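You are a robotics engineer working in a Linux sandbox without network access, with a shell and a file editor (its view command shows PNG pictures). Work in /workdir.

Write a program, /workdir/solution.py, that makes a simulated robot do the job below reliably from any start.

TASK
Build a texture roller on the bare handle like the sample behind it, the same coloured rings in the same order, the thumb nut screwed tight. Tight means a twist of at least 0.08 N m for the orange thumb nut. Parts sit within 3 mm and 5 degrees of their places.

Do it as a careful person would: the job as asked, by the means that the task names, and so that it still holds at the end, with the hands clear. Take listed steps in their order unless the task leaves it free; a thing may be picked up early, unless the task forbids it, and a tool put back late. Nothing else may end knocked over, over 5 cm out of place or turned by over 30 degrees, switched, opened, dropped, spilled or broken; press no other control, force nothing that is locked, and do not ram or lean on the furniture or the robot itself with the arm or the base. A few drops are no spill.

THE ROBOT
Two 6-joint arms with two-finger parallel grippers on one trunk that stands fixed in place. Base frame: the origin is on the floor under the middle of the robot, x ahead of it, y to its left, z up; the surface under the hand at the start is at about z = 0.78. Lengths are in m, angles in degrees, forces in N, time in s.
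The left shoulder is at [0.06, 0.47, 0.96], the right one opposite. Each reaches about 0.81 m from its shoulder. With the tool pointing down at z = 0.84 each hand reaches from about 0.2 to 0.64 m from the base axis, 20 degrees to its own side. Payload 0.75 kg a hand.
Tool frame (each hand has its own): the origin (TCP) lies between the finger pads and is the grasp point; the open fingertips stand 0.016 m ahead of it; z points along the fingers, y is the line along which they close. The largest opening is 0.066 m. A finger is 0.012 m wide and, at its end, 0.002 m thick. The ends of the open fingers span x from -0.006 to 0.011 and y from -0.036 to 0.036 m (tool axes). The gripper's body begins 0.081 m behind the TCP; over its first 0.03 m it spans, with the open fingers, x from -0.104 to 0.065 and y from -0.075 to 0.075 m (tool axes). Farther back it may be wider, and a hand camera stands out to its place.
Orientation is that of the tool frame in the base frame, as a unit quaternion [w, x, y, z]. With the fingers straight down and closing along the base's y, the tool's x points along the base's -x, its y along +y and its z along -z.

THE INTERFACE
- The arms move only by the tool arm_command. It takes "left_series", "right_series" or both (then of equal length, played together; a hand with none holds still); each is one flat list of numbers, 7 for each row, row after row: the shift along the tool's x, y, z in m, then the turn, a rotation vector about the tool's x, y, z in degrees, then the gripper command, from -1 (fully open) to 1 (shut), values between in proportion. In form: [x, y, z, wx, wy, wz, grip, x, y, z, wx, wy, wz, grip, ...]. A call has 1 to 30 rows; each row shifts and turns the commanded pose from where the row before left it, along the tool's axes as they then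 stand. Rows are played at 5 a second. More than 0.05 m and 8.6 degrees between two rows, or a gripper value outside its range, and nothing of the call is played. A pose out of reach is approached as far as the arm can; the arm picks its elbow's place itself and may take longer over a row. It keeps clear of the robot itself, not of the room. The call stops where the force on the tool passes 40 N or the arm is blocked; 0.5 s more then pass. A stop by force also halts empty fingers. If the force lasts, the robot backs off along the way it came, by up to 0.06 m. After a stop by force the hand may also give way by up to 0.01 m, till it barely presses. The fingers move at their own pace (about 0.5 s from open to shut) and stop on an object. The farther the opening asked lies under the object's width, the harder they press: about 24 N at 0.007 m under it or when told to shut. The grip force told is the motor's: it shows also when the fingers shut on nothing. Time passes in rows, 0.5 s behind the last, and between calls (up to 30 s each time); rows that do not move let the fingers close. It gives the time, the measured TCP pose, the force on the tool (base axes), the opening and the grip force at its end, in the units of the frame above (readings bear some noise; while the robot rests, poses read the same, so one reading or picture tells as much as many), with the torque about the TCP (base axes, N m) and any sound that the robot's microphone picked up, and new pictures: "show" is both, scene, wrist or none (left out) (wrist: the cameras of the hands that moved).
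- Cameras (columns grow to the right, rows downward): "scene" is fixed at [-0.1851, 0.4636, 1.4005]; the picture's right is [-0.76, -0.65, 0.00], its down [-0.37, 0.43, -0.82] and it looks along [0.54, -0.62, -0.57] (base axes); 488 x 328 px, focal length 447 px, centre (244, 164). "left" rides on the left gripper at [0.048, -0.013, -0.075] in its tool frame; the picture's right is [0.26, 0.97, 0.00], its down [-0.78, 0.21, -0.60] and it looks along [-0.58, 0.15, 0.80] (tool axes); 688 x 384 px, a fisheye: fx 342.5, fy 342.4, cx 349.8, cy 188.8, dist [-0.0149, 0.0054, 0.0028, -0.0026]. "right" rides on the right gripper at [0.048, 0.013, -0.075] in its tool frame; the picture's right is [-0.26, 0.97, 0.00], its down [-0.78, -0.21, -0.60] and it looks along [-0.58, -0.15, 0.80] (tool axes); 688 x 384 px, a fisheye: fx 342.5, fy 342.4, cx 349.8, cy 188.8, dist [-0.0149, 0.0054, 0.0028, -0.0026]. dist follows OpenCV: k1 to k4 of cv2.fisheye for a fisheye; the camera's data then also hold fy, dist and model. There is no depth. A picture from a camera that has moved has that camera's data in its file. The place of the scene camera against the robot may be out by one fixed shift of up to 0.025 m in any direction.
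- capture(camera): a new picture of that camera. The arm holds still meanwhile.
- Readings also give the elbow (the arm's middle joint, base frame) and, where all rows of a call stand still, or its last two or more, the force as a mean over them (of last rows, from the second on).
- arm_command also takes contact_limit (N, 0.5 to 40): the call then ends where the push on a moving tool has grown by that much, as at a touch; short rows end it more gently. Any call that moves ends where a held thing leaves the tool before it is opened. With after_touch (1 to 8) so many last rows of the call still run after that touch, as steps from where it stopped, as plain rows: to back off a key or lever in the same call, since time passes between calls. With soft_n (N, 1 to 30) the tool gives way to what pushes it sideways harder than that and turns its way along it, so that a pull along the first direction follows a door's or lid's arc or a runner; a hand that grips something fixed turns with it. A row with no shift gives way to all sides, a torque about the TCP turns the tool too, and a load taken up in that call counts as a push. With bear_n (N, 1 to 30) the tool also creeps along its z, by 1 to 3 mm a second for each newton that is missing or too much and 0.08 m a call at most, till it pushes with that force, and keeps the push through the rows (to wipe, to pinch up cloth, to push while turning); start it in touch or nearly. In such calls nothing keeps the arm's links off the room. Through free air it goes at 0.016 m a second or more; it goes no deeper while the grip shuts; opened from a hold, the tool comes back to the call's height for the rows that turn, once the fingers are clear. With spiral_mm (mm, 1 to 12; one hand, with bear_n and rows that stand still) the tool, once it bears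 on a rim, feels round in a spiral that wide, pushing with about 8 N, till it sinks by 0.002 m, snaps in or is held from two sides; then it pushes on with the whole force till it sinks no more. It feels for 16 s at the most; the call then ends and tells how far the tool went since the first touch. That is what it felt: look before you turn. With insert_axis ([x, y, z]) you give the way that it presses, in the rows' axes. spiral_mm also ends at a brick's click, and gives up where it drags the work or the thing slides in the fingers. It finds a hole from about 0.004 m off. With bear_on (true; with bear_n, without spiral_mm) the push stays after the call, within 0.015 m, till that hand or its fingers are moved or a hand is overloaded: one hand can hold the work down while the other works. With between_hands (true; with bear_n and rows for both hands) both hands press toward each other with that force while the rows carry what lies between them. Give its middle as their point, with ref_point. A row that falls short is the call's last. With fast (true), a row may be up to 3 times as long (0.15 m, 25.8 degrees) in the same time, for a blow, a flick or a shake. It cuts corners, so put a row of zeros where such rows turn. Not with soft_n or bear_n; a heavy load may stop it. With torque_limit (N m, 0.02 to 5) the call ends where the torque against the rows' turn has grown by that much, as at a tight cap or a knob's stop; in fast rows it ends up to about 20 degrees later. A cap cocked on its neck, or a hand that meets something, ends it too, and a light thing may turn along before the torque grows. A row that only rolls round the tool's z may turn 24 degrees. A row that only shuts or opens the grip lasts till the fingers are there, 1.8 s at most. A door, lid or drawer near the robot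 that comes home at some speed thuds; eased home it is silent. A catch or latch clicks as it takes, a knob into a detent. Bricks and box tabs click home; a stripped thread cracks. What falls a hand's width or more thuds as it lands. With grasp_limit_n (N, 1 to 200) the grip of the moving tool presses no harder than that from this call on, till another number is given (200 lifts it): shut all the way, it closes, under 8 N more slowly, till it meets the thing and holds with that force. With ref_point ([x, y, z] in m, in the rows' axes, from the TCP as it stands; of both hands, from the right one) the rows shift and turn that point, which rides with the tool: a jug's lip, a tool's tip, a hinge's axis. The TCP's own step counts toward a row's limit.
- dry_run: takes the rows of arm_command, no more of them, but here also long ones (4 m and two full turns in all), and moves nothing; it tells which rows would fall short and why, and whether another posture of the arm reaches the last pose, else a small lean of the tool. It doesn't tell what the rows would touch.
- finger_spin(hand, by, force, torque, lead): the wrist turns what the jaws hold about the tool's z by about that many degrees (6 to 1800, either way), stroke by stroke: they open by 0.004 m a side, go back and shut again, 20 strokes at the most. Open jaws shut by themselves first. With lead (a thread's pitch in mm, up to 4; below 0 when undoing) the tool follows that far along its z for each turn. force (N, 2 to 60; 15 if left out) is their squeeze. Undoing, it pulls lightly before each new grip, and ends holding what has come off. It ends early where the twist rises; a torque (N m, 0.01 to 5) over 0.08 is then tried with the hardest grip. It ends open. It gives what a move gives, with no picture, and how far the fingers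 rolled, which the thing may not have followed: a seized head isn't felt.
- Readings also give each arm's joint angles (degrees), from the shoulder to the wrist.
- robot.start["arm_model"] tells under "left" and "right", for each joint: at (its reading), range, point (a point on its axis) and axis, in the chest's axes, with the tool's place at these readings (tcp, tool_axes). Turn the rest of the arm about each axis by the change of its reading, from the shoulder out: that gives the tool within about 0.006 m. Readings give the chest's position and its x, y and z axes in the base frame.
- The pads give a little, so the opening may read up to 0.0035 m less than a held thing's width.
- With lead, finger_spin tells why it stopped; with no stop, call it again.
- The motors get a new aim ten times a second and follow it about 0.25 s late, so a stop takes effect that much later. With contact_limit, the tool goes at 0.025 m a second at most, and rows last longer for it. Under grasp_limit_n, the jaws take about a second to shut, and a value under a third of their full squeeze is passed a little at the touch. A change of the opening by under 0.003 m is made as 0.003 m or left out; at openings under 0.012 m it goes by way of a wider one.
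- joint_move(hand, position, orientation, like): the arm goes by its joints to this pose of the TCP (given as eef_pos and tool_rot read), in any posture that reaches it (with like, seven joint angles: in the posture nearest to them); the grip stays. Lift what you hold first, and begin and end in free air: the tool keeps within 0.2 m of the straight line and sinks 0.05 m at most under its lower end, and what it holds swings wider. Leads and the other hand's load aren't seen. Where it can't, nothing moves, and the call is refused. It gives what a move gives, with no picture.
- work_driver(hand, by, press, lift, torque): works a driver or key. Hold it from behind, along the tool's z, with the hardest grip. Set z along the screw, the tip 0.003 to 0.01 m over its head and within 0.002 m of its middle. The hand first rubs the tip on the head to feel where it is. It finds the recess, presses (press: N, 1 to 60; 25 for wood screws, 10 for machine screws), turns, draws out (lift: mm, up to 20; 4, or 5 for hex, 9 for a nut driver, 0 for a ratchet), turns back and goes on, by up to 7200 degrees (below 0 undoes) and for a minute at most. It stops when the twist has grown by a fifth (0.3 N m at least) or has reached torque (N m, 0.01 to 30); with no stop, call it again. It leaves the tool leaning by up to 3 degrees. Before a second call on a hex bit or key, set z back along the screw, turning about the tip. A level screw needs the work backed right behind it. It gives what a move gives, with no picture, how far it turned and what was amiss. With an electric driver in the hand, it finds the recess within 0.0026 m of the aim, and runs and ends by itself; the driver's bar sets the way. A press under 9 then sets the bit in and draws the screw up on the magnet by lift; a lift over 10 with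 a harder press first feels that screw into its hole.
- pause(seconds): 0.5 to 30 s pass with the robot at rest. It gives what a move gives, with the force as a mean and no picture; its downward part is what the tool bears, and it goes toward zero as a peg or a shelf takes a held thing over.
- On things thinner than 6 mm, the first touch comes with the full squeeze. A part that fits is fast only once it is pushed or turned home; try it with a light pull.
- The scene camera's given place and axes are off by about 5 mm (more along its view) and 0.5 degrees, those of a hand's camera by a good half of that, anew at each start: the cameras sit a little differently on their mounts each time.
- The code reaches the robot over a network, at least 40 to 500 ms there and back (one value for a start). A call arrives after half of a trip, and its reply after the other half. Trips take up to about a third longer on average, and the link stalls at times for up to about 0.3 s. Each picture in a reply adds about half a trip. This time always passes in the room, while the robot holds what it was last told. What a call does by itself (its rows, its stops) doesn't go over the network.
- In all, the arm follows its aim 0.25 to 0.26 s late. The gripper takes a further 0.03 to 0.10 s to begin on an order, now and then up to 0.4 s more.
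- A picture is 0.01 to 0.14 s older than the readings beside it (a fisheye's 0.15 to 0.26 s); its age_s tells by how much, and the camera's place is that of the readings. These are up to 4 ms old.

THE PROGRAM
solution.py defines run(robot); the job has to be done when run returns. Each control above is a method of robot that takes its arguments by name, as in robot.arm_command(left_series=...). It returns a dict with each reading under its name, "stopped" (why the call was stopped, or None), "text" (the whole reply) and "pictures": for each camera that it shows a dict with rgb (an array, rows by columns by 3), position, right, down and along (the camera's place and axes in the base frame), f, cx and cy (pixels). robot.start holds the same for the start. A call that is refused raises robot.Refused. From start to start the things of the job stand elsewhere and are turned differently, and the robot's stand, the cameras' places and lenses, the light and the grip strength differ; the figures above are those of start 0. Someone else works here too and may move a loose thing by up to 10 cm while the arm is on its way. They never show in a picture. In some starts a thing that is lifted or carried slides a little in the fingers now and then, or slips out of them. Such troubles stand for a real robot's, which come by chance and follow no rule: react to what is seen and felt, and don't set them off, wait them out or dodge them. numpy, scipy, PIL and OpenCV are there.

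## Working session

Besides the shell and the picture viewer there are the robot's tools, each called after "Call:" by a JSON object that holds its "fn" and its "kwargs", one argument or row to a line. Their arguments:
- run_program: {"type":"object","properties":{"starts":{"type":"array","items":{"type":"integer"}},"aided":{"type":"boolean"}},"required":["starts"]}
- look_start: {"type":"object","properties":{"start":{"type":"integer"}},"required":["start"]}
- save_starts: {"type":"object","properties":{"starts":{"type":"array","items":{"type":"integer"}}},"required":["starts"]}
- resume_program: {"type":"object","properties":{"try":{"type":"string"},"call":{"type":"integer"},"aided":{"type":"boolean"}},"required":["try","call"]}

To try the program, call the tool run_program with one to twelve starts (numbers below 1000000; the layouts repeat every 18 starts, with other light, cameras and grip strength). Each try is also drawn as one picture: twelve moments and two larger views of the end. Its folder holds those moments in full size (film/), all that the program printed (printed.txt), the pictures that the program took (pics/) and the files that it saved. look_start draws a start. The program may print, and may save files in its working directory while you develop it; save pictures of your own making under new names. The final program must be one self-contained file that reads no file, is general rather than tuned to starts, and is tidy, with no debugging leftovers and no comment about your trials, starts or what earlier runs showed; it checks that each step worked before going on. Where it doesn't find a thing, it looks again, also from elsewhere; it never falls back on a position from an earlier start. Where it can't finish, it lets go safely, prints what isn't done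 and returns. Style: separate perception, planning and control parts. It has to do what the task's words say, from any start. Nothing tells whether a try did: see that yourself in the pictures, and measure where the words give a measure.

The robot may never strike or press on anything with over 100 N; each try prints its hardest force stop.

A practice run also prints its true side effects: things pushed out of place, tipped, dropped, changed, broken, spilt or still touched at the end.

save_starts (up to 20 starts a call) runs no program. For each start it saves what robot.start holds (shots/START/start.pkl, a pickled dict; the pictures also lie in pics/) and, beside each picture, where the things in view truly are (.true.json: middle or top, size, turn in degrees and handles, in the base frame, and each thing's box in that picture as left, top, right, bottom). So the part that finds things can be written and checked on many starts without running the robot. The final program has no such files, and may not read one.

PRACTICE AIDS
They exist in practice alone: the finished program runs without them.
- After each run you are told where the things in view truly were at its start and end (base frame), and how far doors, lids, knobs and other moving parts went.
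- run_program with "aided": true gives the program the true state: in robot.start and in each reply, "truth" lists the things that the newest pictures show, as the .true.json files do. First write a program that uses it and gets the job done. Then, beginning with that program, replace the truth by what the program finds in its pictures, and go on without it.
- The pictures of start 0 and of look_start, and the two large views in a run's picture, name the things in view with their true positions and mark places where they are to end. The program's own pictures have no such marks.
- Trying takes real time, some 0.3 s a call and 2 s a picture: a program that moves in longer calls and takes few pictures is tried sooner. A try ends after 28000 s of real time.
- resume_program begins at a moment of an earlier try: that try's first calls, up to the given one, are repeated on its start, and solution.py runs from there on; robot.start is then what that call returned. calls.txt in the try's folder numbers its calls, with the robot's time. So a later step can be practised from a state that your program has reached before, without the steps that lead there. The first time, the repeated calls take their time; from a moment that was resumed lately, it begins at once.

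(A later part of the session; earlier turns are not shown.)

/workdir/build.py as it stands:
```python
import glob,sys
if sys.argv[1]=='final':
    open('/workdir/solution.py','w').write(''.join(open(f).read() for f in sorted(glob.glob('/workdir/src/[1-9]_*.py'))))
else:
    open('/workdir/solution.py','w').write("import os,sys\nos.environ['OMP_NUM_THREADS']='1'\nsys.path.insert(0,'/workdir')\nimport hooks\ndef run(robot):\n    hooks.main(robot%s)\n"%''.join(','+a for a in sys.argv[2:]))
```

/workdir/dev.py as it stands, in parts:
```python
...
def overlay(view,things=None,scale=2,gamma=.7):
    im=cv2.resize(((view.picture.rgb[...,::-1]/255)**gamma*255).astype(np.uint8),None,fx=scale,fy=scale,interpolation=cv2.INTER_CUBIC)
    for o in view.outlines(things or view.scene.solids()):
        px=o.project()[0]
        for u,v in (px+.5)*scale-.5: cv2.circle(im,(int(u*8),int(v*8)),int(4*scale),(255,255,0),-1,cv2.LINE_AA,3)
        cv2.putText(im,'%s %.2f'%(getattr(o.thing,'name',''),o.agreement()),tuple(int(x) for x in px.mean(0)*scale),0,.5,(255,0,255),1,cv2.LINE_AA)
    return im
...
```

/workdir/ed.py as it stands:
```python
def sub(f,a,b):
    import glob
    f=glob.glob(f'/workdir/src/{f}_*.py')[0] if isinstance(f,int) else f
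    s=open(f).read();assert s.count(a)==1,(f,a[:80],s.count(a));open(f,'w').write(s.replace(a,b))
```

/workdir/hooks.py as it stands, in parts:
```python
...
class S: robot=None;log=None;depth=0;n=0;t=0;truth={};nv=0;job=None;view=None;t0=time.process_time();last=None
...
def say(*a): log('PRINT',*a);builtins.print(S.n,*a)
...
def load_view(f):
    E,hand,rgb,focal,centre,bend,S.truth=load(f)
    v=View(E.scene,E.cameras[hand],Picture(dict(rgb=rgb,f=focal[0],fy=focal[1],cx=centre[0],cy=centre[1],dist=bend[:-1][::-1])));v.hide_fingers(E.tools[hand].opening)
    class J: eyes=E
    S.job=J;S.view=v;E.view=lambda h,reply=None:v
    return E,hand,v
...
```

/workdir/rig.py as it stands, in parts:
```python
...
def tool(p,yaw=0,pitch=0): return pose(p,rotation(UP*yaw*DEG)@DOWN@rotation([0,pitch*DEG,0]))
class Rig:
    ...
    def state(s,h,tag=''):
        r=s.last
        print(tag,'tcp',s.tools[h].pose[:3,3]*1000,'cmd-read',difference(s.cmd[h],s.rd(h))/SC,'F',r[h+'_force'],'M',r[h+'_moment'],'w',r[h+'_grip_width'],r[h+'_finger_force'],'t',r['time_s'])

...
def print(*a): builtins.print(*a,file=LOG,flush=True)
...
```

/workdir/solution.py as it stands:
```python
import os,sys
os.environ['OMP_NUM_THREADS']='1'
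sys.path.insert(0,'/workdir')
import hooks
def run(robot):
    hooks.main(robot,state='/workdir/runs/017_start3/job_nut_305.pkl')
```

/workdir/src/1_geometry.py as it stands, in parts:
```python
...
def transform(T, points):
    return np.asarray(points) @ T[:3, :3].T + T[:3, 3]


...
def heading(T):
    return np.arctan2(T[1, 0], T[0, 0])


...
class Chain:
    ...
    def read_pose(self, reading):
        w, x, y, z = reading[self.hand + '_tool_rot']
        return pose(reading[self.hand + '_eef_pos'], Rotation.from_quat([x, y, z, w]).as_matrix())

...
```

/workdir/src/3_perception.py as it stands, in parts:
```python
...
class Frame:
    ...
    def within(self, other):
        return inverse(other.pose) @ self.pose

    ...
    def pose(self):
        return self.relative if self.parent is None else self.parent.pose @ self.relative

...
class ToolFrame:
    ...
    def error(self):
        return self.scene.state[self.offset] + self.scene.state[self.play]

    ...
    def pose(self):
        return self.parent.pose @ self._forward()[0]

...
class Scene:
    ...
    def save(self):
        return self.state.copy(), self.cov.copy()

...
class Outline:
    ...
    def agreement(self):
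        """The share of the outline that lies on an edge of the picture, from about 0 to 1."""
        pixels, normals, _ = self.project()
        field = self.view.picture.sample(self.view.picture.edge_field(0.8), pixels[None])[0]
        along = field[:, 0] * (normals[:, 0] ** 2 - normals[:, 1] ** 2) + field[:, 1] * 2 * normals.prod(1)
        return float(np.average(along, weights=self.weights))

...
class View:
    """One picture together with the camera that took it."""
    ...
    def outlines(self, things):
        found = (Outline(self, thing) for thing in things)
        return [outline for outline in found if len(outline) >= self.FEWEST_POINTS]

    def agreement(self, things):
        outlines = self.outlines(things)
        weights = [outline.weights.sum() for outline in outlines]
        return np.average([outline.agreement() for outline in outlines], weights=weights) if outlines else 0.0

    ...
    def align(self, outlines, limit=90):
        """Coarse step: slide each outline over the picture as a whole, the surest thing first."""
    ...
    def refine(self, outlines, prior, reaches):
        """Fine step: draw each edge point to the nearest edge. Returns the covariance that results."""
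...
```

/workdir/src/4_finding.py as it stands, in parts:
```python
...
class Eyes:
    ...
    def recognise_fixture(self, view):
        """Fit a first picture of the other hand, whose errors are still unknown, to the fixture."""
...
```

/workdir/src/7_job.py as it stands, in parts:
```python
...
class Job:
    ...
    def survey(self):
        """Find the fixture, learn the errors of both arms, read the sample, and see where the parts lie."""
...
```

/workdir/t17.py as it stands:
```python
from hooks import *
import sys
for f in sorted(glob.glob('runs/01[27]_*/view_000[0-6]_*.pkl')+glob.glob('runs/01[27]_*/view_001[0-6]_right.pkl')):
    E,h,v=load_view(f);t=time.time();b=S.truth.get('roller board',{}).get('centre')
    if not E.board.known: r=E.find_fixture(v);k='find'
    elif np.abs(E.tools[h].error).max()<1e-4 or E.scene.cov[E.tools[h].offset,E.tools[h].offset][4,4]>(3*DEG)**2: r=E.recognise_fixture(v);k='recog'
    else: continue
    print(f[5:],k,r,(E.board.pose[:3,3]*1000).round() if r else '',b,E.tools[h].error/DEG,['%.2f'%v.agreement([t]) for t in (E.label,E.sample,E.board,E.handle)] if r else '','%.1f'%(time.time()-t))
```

```bash
cd /workdir; r=$(ls -d runs/018*); ./lg 018 | head -40; head -70 $r/steps.txt
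```

```text
305 tighten nut
305 travel right [316 -32 936] yaw-150 lean0
307 watch True nut[handle] [-49.5 40.9] z99.0 yaw-1 tilt0.3 axle[0.8 0 ] b0.86 fix0.64 TRUE [-50 40] z[98 112] yaw-150.0 tilt0
309 watch True nut[handle] [-49.6 41 ] z98.8 yaw-1 tilt1.2 axle[0.9 0.2] b0.94 fix0.69 TRUE [-50 40] z[98 112] yaw-150.0 tilt0
320 settled 11 [0.2 -0 0.6] q[59 33 71 0 76 -150]
321 shut 24.8
322 rolled to 150 twist 0.04
324 rolled to -149 twist 0.02
325 watch True nut[handle] [-49.9 40.8] z97.9 yaw-1 tilt1.0 axle[0.7 0.2] b0.95 fix0.69 TRUE [-50 40] z[97 111] yaw-89.0 tilt0
325 settled 0 [-0.6 -0.1 -0.3] q[59 33 71 1 76 -149]
326 shut 24.8
327 rolled to 150 twist 0.08
329 rolled to -149 twist 0.02
330 watch True nut[handle] [-50 40.7] z96.8 yaw0 tilt0.9 axle[0.9 0.6] b0.93 fix0.67 TRUE [-50 40] z[97 111] yaw-29.0 tilt0
337 settled 7 [-0 -0.4 -2.1] q[59 33 72 1 75 -149]
338 shut 24.8
339 rolled to 150 twist 0.03
341 rolled to -150 twist -0.02
342 watch True nut[handle] [-49.8 40.6] z95.8 yaw-0 tilt0.5 axle[0.6 0.2] b0.91 fix0.69 TRUE [-50 40] z[96 110] yaw32.0 tilt0
357 settled 15 [-0.8 -0.3 -2.3] q[59 33 72 1 75 -149]
358 shut 24.8
359 rolled to 151 twist 0.06
361 rolled to -149 twist 0.03
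362 watch True nut[handle] [-49.8 40.7] z95.0 yaw-1 tilt0.7 axle[0.6 0.2] b0.91 fix0.70 TRUE [-50 40] z[95 109] yaw92.0 tilt0
365 settled 3 [-0.3 -0.4 -3.9] q[59 33 72 0 74 -149]
366 shut 24.8
367 rolled to 150 twist 0.02
369 rolled to -149 twist -0.01
370 watch True nut[handle] [-49.4 40.8] z94.1 yaw0 tilt0.8 axle[0.5 0.3] b0.92 fix0.73 TRUE [-49 40] z[94 108] yaw153.0 tilt0
372 settled 2 [0.4 0 -3.7] q[59 33 72 0 74 -150]
373 shut 24.8
374 rolled to 150 twist 0.01
376 rolled to -149 twist -0.02
377 watch True nut[handle] [-50.2 40.2] z93.3 yaw-1 tilt0.6 axle[0.5 0.4] b0.90 fix0.70 TRUE [-50 40] z[93 107] yaw-147.0 tilt0
377 settled 0 [-0 0.4 -3.4] q[59 33 72 1 75 -149]
378 shut 24.6
379 rolled to 150 twist -0.01
381 rolled to -149 twist -0.02
382 watch True nut[handle] [-50 40] z92.5 yaw-1 tilt0.5 axle[0.7 0.3] b0.90 fix0.73 TRUE [-50 39] z[92 106] yaw-85.0 tilt0
383 settled 1 [0.7 0.3 -3.5] q[59 34 72 0 74 -150]
310 right [-0.9  0.1  3.9] lag [-2.8 -0.5 11.5] F [7.7, 11.5, -0.3]
311 right [-0.9 -0.2  2.5] lag [-2.1 -0.1 10.5] F [7.3, 12.2, -0.2]
312 right [-1.2 -0.5  1.5] lag [-1.2  0.4  9.7] F [0.0, 0.8, -2.4]
313 right [-0.8 -1.5  1.7] lag [-0.7  1.8  9.5] F [-0.4, -0.3, -2.4]
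314 right [0.4 0.  4.3] lag [-1.2  1.4  6.9] F [-2.3, -4.5, -2.8]
315 right [0.4 0.1 4.5] lag [-1.4  1.4  4.2] F [-2.0, -4.8, -1.2]
316 right [1.7 2.  4.5] lag [-2.9 -0.4  1.8] F [1.5, 2.6, 1.0]
317 right [0.7 0.4 4.2] lag [-3.  -0.1  2. ] F [-2.1, -3.6, -0.5]
318 right [0.6 0.4 3.8] lag [-3.3 -0.4  0. ] F [2.3, 3.6, 3.8]
319 right [0.4 0.1 2.1] lag [-3.5 -0.3 -0.8] F [-3.0, -4.1, 0.7]
320 right [ 0.2 -0.   0.6] lag [-3.5 -0.2 -0.8] F [-3.2, -5.6, 1.1]
331 right [-0.4  1.3  0.7] lag [-2.3 -1.5  1. ] F [3.2, 4.7, 2.5]
332 right [-1.1 -0.3 -4.4] lag [-1.4 -1.   6. ] F [5.5, 8.3, -0.6]
333 right [-1.2 -0.4 -4.5] lag [-0.7 -0.8  6.1] F [2.9, 2.8, -0.1]
334 right [ 0.3 -0.1 -5.5] lag [-1.3 -0.9  7.1] F [5.0, 9.1, 0.9]
335 right [-0.4 -1.2 -5.2] lag [-0.7  0.3 10.6] F [-1.6, -1.4, -3.5]
336 right [-0.5 -1.4 -3. ] lag [-0.4  1.2 12.1] F [-0.5, -1.3, -4.5]
337 right [-0.  -0.4 -2.1] lag [-0.6  1.1 11.3] F [-0.3, 0.4, -2.8]
343 right [ 0.  -0.8  0. ] lag [-1.8  1.  10.1] F [-1.5, -0.9, -3.5]
344 right [0.6 0.5 2. ] lag [-2.4  0.4  8.2] F [-1.5, -4.0, -2.7]
345 right [0.7 0.6 2.2] lag [-2.9  0.   6.6] F [1.5, 0.6, -1.6]
346 right [ 0.  -0.4  2.6] lag [-2.7  0.6  4.7] F [-2.2, -4.1, -2.1]
347 right [0.1 1.2 2.4] lag [-2.6 -0.6  3.1] F [3.5, 6.0, 1.1]
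348 right [-0.3  1.3  2.4] lag [-2.2 -1.5  1.5] F [-2.9, -5.0, 0.1]
349 right [-0.3  1.3  2.4] lag [-1.8 -2.4  1.5] F [-0.1, 0.2, 1.3]
350 right [ 0.3 -1.5  2.3] lag [-2.2 -0.5 -0. ] F [-3.1, -5.1, 0.0]
351 right [-0.4 -0.2  2.1] lag [-1.8 -0.8  0.2] F [0.8, 2.6, 0.8]
352 right [-0.1 -0.1  2. ] lag [-1.8 -0.6 -1.2] F [-4.1, -5.7, 1.7]
353 right [0.8 0.4 2.1] lag [-2.6 -1.  -2.6] F [-0.8, -1.2, 1.5]
354 right [1.  0.5 0.2] lag [-3.3 -1.2 -2.2] F [1.3, 2.9, 2.6]
355 right [ 0.2 -1.4 -2.3] lag [-3.2  0.1  0.3] F [-5.0, -9.5, -1.0]
356 right [-0.  -1.1 -2.3] lag [-3.2  0.7  0.3] F [-6.1, -9.5, -1.0]
357 right [-0.8 -0.3 -2.3] lag [-2.4  0.6  0.3] F [-3.0, -4.4, 0.8]
363 right [-1.5 -0.  -4. ] lag [-1.1 -0.2  2.9] F [0.7, 3.0, 1.1]
364 right [-0.5 -0.6 -4. ] lag [-1.   0.4  2.9] F [-4.1, -6.2, -2.1]
365 right [-0.3 -0.4 -3.9] lag [-0.8  0.7  2.8] F [-4.1, -6.1, -0.7]
371 right [ 0.8  0.8 -2.8] lag [-3.  -0.9  2.3] F [0.5, -0.5, -0.1]
372 right [ 0.4  0.  -3.7] lag [-3.1 -0.7  3.2] F [3.6, 4.8, 0.2]
383 right [ 0.7  0.3 -3.5] lag [-2.2  0.8  4.8] F [3.1, 4.4, 0.7]
389 right [ 1.4  1.1 -5.3] lag [-0.8 -0.4  1.9] F [5.6, 8.0, 0.6]
390 right [-0.4 -1.3 -7.4] lag [0.  1.1 7.7] F [8.3, 12.6, -1.7]
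391 right [-1.  -2.  -5.6] lag [ 0.8  2.6 11.1] F [1.5, 2.5, -4.9]
392 right [-1.4 -1.2 -2. ] lag [ 1.9  3.3 11.4] F [0.8, 2.3, -4.2]
393 right [0.  0.5 0.9] lag [1.5 2.5 8.4] F [-1.0, -0.5, -4.5]
```

```bash
cd /workdir && export OMP_NUM_THREADS=1 && python - <<'E'
from ed import sub
sub(6,'''        lowest, pushed = np.inf, 0.0
        for count in range(45):''','''        for count in range(50):''')
sub(6,'''                step[2], lowest = max(step[2], 3 * MM), np.inf
''','''                step[2] = max(step[2], 3 * MM)
''')
sub(6,'''            if -miss[2] < lowest - 0.5 * MM:
                lowest, pushed = -miss[2], 0.0
            if self.command[2, 3] < self.tool.read_pose[2, 3] + 2 * MM:
                pushed -= step[2]
            if pushed > 12 * MM:
''','''            if step[2] < 0 and self.command[2, 3] < self.tool.read_pose[2, 3] - self.MOST_LEAD:
''')
sub(6,'''    STILL = np.zeros(6)
''','''    MOST_LEAD = 20 * MM   # a command farther below the hand than this is more than friction can explain
    STILL = np.zeros(6)
''')
E
python - <<'E'
from hooks import *
E,h,v=load_view('runs/017_start11/view_0012_right.pkl')
ims=[overlay(v,scale=1.5)]
f=View.fit
def fit(s,things,*a):
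    f(s,things,*a);ims.append(overlay(v,scale=1.5));print((E.board.pose[:3,3]*1000).round(),heading(E.board.pose)/DEG,E.tools[h].error/DEG,[round(s.agreement([t]),2) for t in (E.label,E.sample,E.board,E.handle)])
View.fit=fit
print(E.recognise_fixture(v))
ims.append(cv2.imread('runs/017_start11/o0012_fixright.jpg'))
cv2.imwrite('v/m.jpg',np.vstack([np.hstack(ims[:2]),np.hstack(ims[2:4])]))
E
./lg 017_start11 0 16
```

```text
[522. 139. 786.] 0.7776028450592222 [-2.78 -1.52 -2.09  7.38  5.53 -5.96] [np.float64(0.76), np.float64(0.31), np.float64(0.24), np.float64(0.15)]
[531. 140. 789.] 1.810701573211696 [ 0.66  1.44 -1.44 -1.57  0.06  1.08] [np.float64(0.54), np.float64(0.55), np.float64(0.28), np.float64(0.14)]
False
0 survey
0 find_fixture
0 find_fixture True left [531 127 791] [-0.48 0.13 -0.74 -3.81 -1.08 -0.27]
0 calibrate left
0 travel left [478 129 1004] yaw0 lean10
3 recognise_fixture True left [535 147 791] [-1.12 0.2 -0.89 -3.96 -0.71 3.63]
3 read_sample left
3 travel left [471 191 965] yaw0 lean0
5 rings ['blue', 'yellow', 'red', 'green', 'black']
5 travel left [471 191 990] yaw0 lean0
7 rings ['blue', 'yellow', 'red', 'green', 'black']
7 travel left [493 316 975] yaw0 lean0
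9 calibrate right
9 travel right [425 29 1003] yaw-4 lean30
12 recognise_fixture True right [523 139 791] [0.01 0.71 -2.54 1.05 2.49 -2.04]
12 travel right [473 -151 976] yaw0 lean0
14 pick core
14 hold 8.4 right [422 -86 854] yaw83 lean20 -> 7.2 board [-96 -60 0] yaw-30 lean0 tool [426 76 854] yaw60 lean20
15 travel right [422 -86 899] yaw83 lean20
```

View /workdir/v/m.jpg

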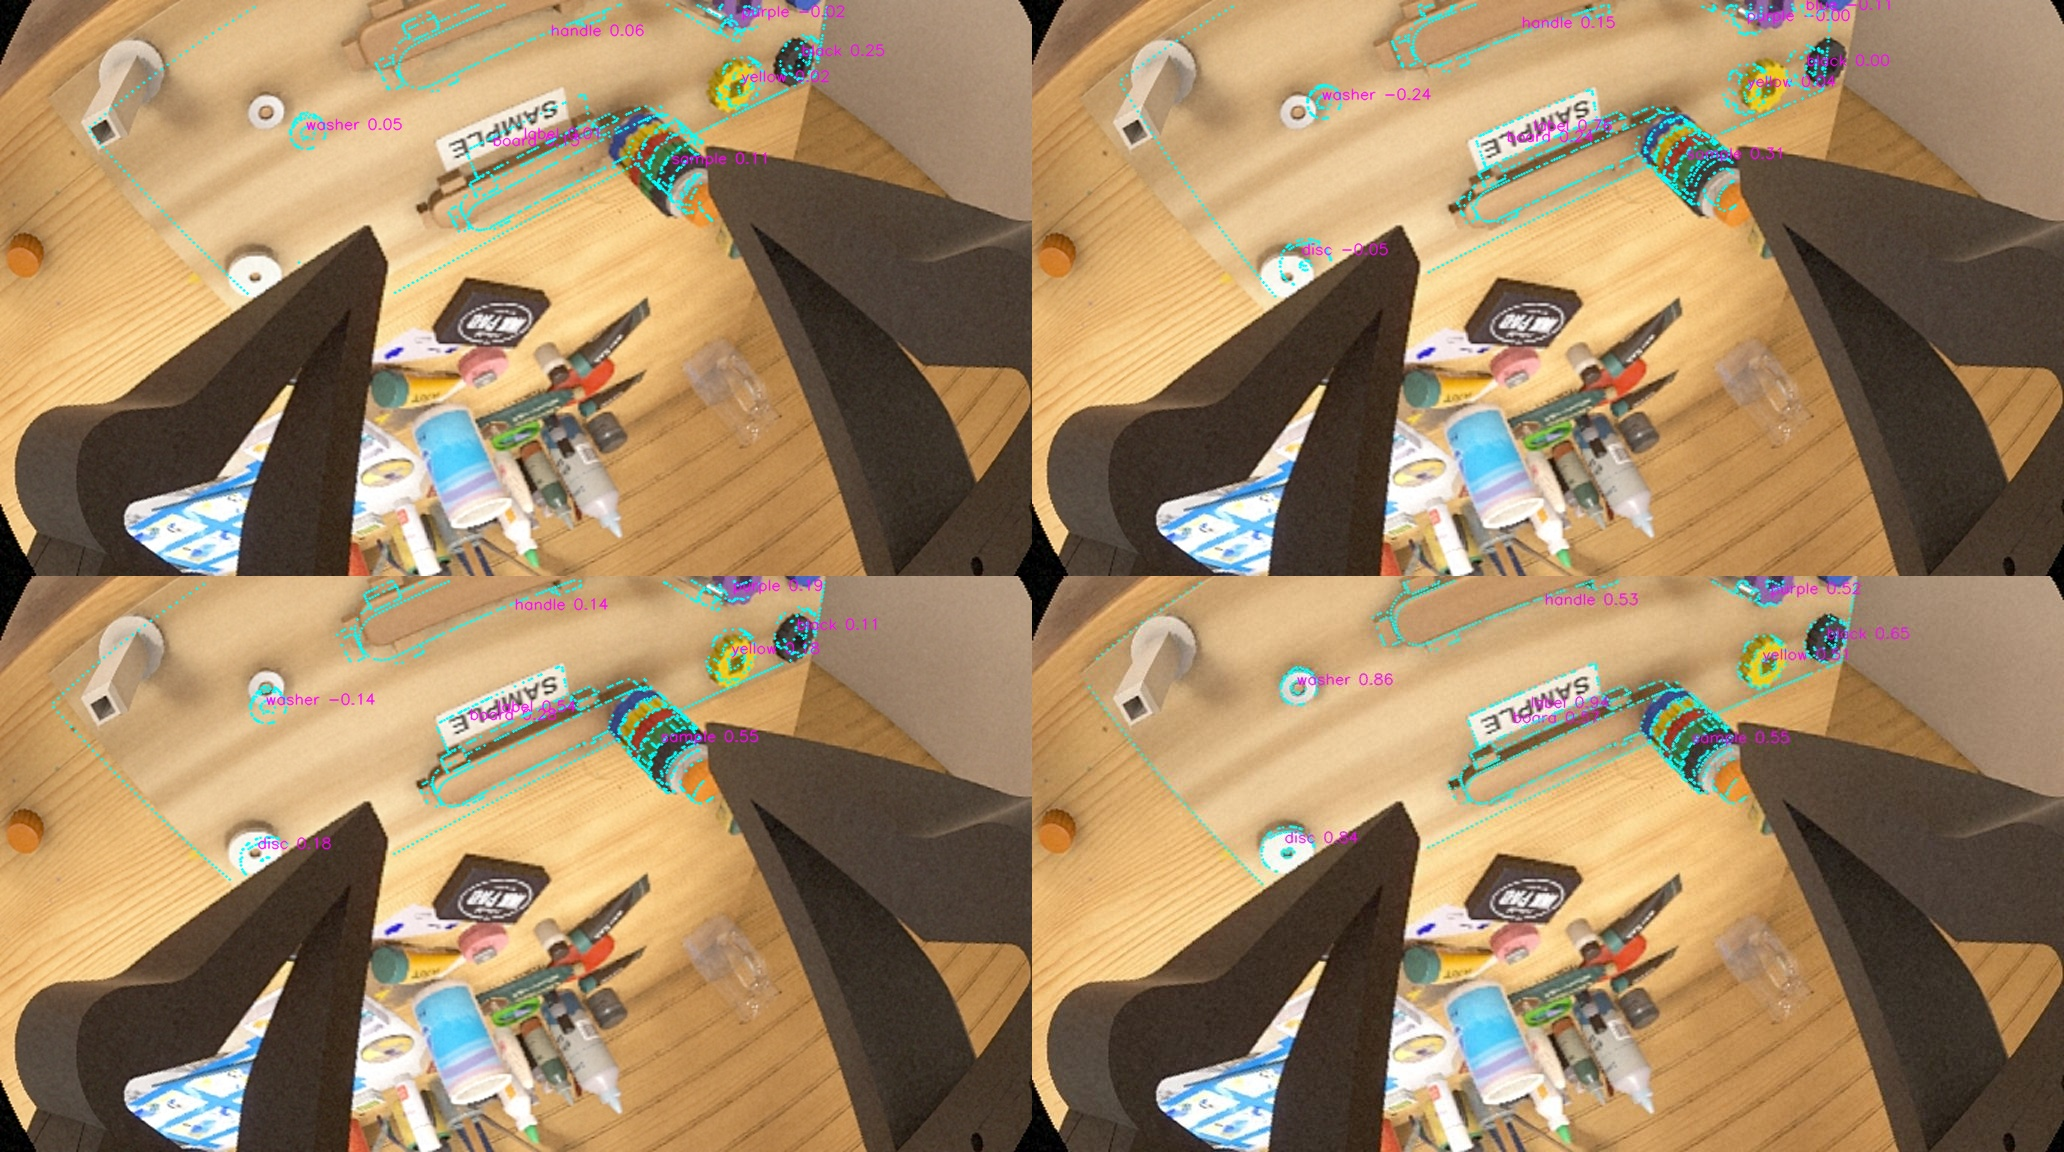

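```bash
cd /workdir && export OMP_NUM_THREADS=1 && python - <<'E'
from ed import sub
sub(3,'''        With an anchor, that thing is brought into place first and the others follow it.
        """
        prior = self.scene.state.copy()
        first = [anchor] if anchor else things
        self.align(self.outlines(first), limit)
        if np.abs(self.scene.state - prior).max() > 0.02:
            self.align(self.outlines(first), limit)
        if anchor:
            self.refine(self.outlines(first), prior, (8, 6, 5, 4))
            self.refine(self.outlines(things), prior, (8, 6, 5))
        self.refine(self.outlines(things), prior, (4, 3, 3))
        self.scene.cov = self.refine(self.outlines(things), prior, (2, 2, 1.5))
''','''        An anchor is a thing that is brought into place first, to narrow the search for the others.
        """
        scene = self.scene
        prior, cov = scene.save()
        if anchor:
            self.align(self.outlines([anchor]), limit)
            scene.cov = 4 * self.refine(self.outlines([anchor]), prior, (8, 6, 5, 4, 3))
        self.align(self.outlines(things))
        if np.abs(scene.state - prior).max() > 0.02:
            self.align(self.outlines(things))
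        scene.cov = cov
        self.refine(self.outlines(things), prior, (6, 4, 3, 3) if anchor else (4, 3, 3))
        scene.cov = self.refine(self.outlines(things), prior, (2, 2, 1.5))
''')
sub(3,"def fit(self, things, limit=90, anchor=None):","def fit(self, things, anchor=None, limit=90):")
sub(3,"        An anchor is a thing that is brought into place first, to narrow the search for the others.","        An anchor is brought into place first, by `limit` pixels at most, to narrow the search for the others.")
sub(4,"view.fit(fixture, 10, self.label)","view.fit(fixture, self.label, 10)")
sub(4,"self.handle], 120, first)","self.handle], first, 120)")
E
python t17.py | grep -v 'find False'
cat > survey.py <<'E'
try: j.survey()
except Trouble as t: say('FAIL',t)
E=j.eyes
if E.board.known:
    out=[]
    for n,p in E.parts.items():
        t=S.truth.get(TN[n]);b=S.truth['roller board']
        if not p.known: out.append(n+':?')
        elif t:
            d=np.linalg.norm(transform(p.within(E.board),p.shape.middle)[:2]-(np.array(t['centre'])-b['centre'])[:2])*1000
            if d>3: out.append('%s:%.0f'%(n,d))
    say(j.order==ORDER,'board off',((E.board.pose[:2,3]-b['centre'][:2])*1000).round(),*out,[E.tools[h].error.round(3)/DEG for h in HANDS])
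E
python build.py dev "script='survey.py'"
```

```text
012_start0/view_0000_left.pkl find True [365. -25. 789.] [0.368, -0.025, 0.79] [ 1.36  0.27  0.24 -6.24  0.65  0.21] ['0.91', '0.80', '0.50', '0.56'] 0.3
012_start0/view_0000_right.pkl find True [362. -24. 789.] [0.368, -0.025, 0.79] [ 0.89  0.38  0.05 -4.21  0.37 -0.22] ['0.93', '0.80', '0.59', '0.00'] 0.3
012_start0/view_0012_right.pkl recog True [383. -17. 790.] [0.368, -0.025, 0.79] [ 0.11  1.43 -1.81 -3.93  0.7  -1.45] ['0.94', '0.59', '0.54', '0.00'] 0.2
012_start1/view_0000_right.pkl find True [423.  82. 790.] [0.418, 0.075, 0.79] [-0.36  0.09  0.09  1.91 -0.64 -0.06] ['0.95', '0.66', '0.60', '0.00'] 0.3
012_start1/view_0003_left.pkl find True [420.  69. 790.] [0.418, 0.075, 0.79] [-0.11  0.1  -0.03 -0.12 -1.27  0.64] ['0.90', '0.79', '0.54', '0.39'] 0.3
012_start1/view_0014_right.pkl recog True [434.  86. 792.] [0.418, 0.075, 0.79] [-1.85  0.95 -1.94  2.75  1.28 -3.69] ['0.93', '0.56', '0.58', '0.69'] 0.2
017_start11/view_0000_left.pkl find True [524. 124. 790.] [0.518, 0.125, 0.79] [ 0.62 -0.2   0.03 -3.88 -1.52  0.71] ['0.93', '0.78', '0.57', '0.68'] 0.5
017_start11/view_0012_right.pkl recog True [526. 139. 788.] [0.518, 0.125, 0.79] [-0.67  1.15 -1.58  1.48  1.13 -2.85] ['0.93', '0.56', '0.59', '0.56'] 0.4
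017_start12/view_0000_left.pkl find True [472.  26. 790.] [0.468, 0.025, 0.79] [ 0.25 -0.09 -0.07 -0.99 -0.96  0.27] ['0.92', '0.79', '0.59', '0.70'] 0.3
017_start12/view_0012_right.pkl recog True [469.  25. 790.] [0.468, 0.025, 0.79] [ 0.44  0.09 -0.36 -0.73 -0.3  -0.83] ['0.92', '0.55', '0.58', '0.57'] 0.2
017_start3/view_0000_left.pkl find True [362. -75. 788.] [0.368, -0.075, 0.79] [ 0.05 -0.16  0.17 -0.39  1.89  0.02] ['0.94', '0.78', '0.60', '0.00'] 0.3
017_start3/view_0000_right.pkl find True [368. -76. 789.] [0.368, -0.075, 0.79] [ 0.13 -0.01 -0.02 -0.65  0.12 -0.02] ['0.94', '0.78', '0.63', '0.00'] 0.3
017_start3/view_0012_right.pkl recog True [362. -76. 788.] [0.368, -0.075, 0.79] [ 0.75  0.19  0.16 -0.94  0.39  0.85] ['0.94', '0.62', '0.58', '0.60'] 0.2
017_start5/view_0003_right.pkl find True [513.  35. 789.] [0.518, 0.025, 0.79] [-0.71 -0.36 -0.18  4.61 -0.34  0.66] ['0.90', '0.79', '0.52', '0.63'] 0.3
017_start5/view_0006_left.pkl recog False  [0.518, 0.025, 0.79] [0. 0. 0. 0. 0. 0.]  0.2
```

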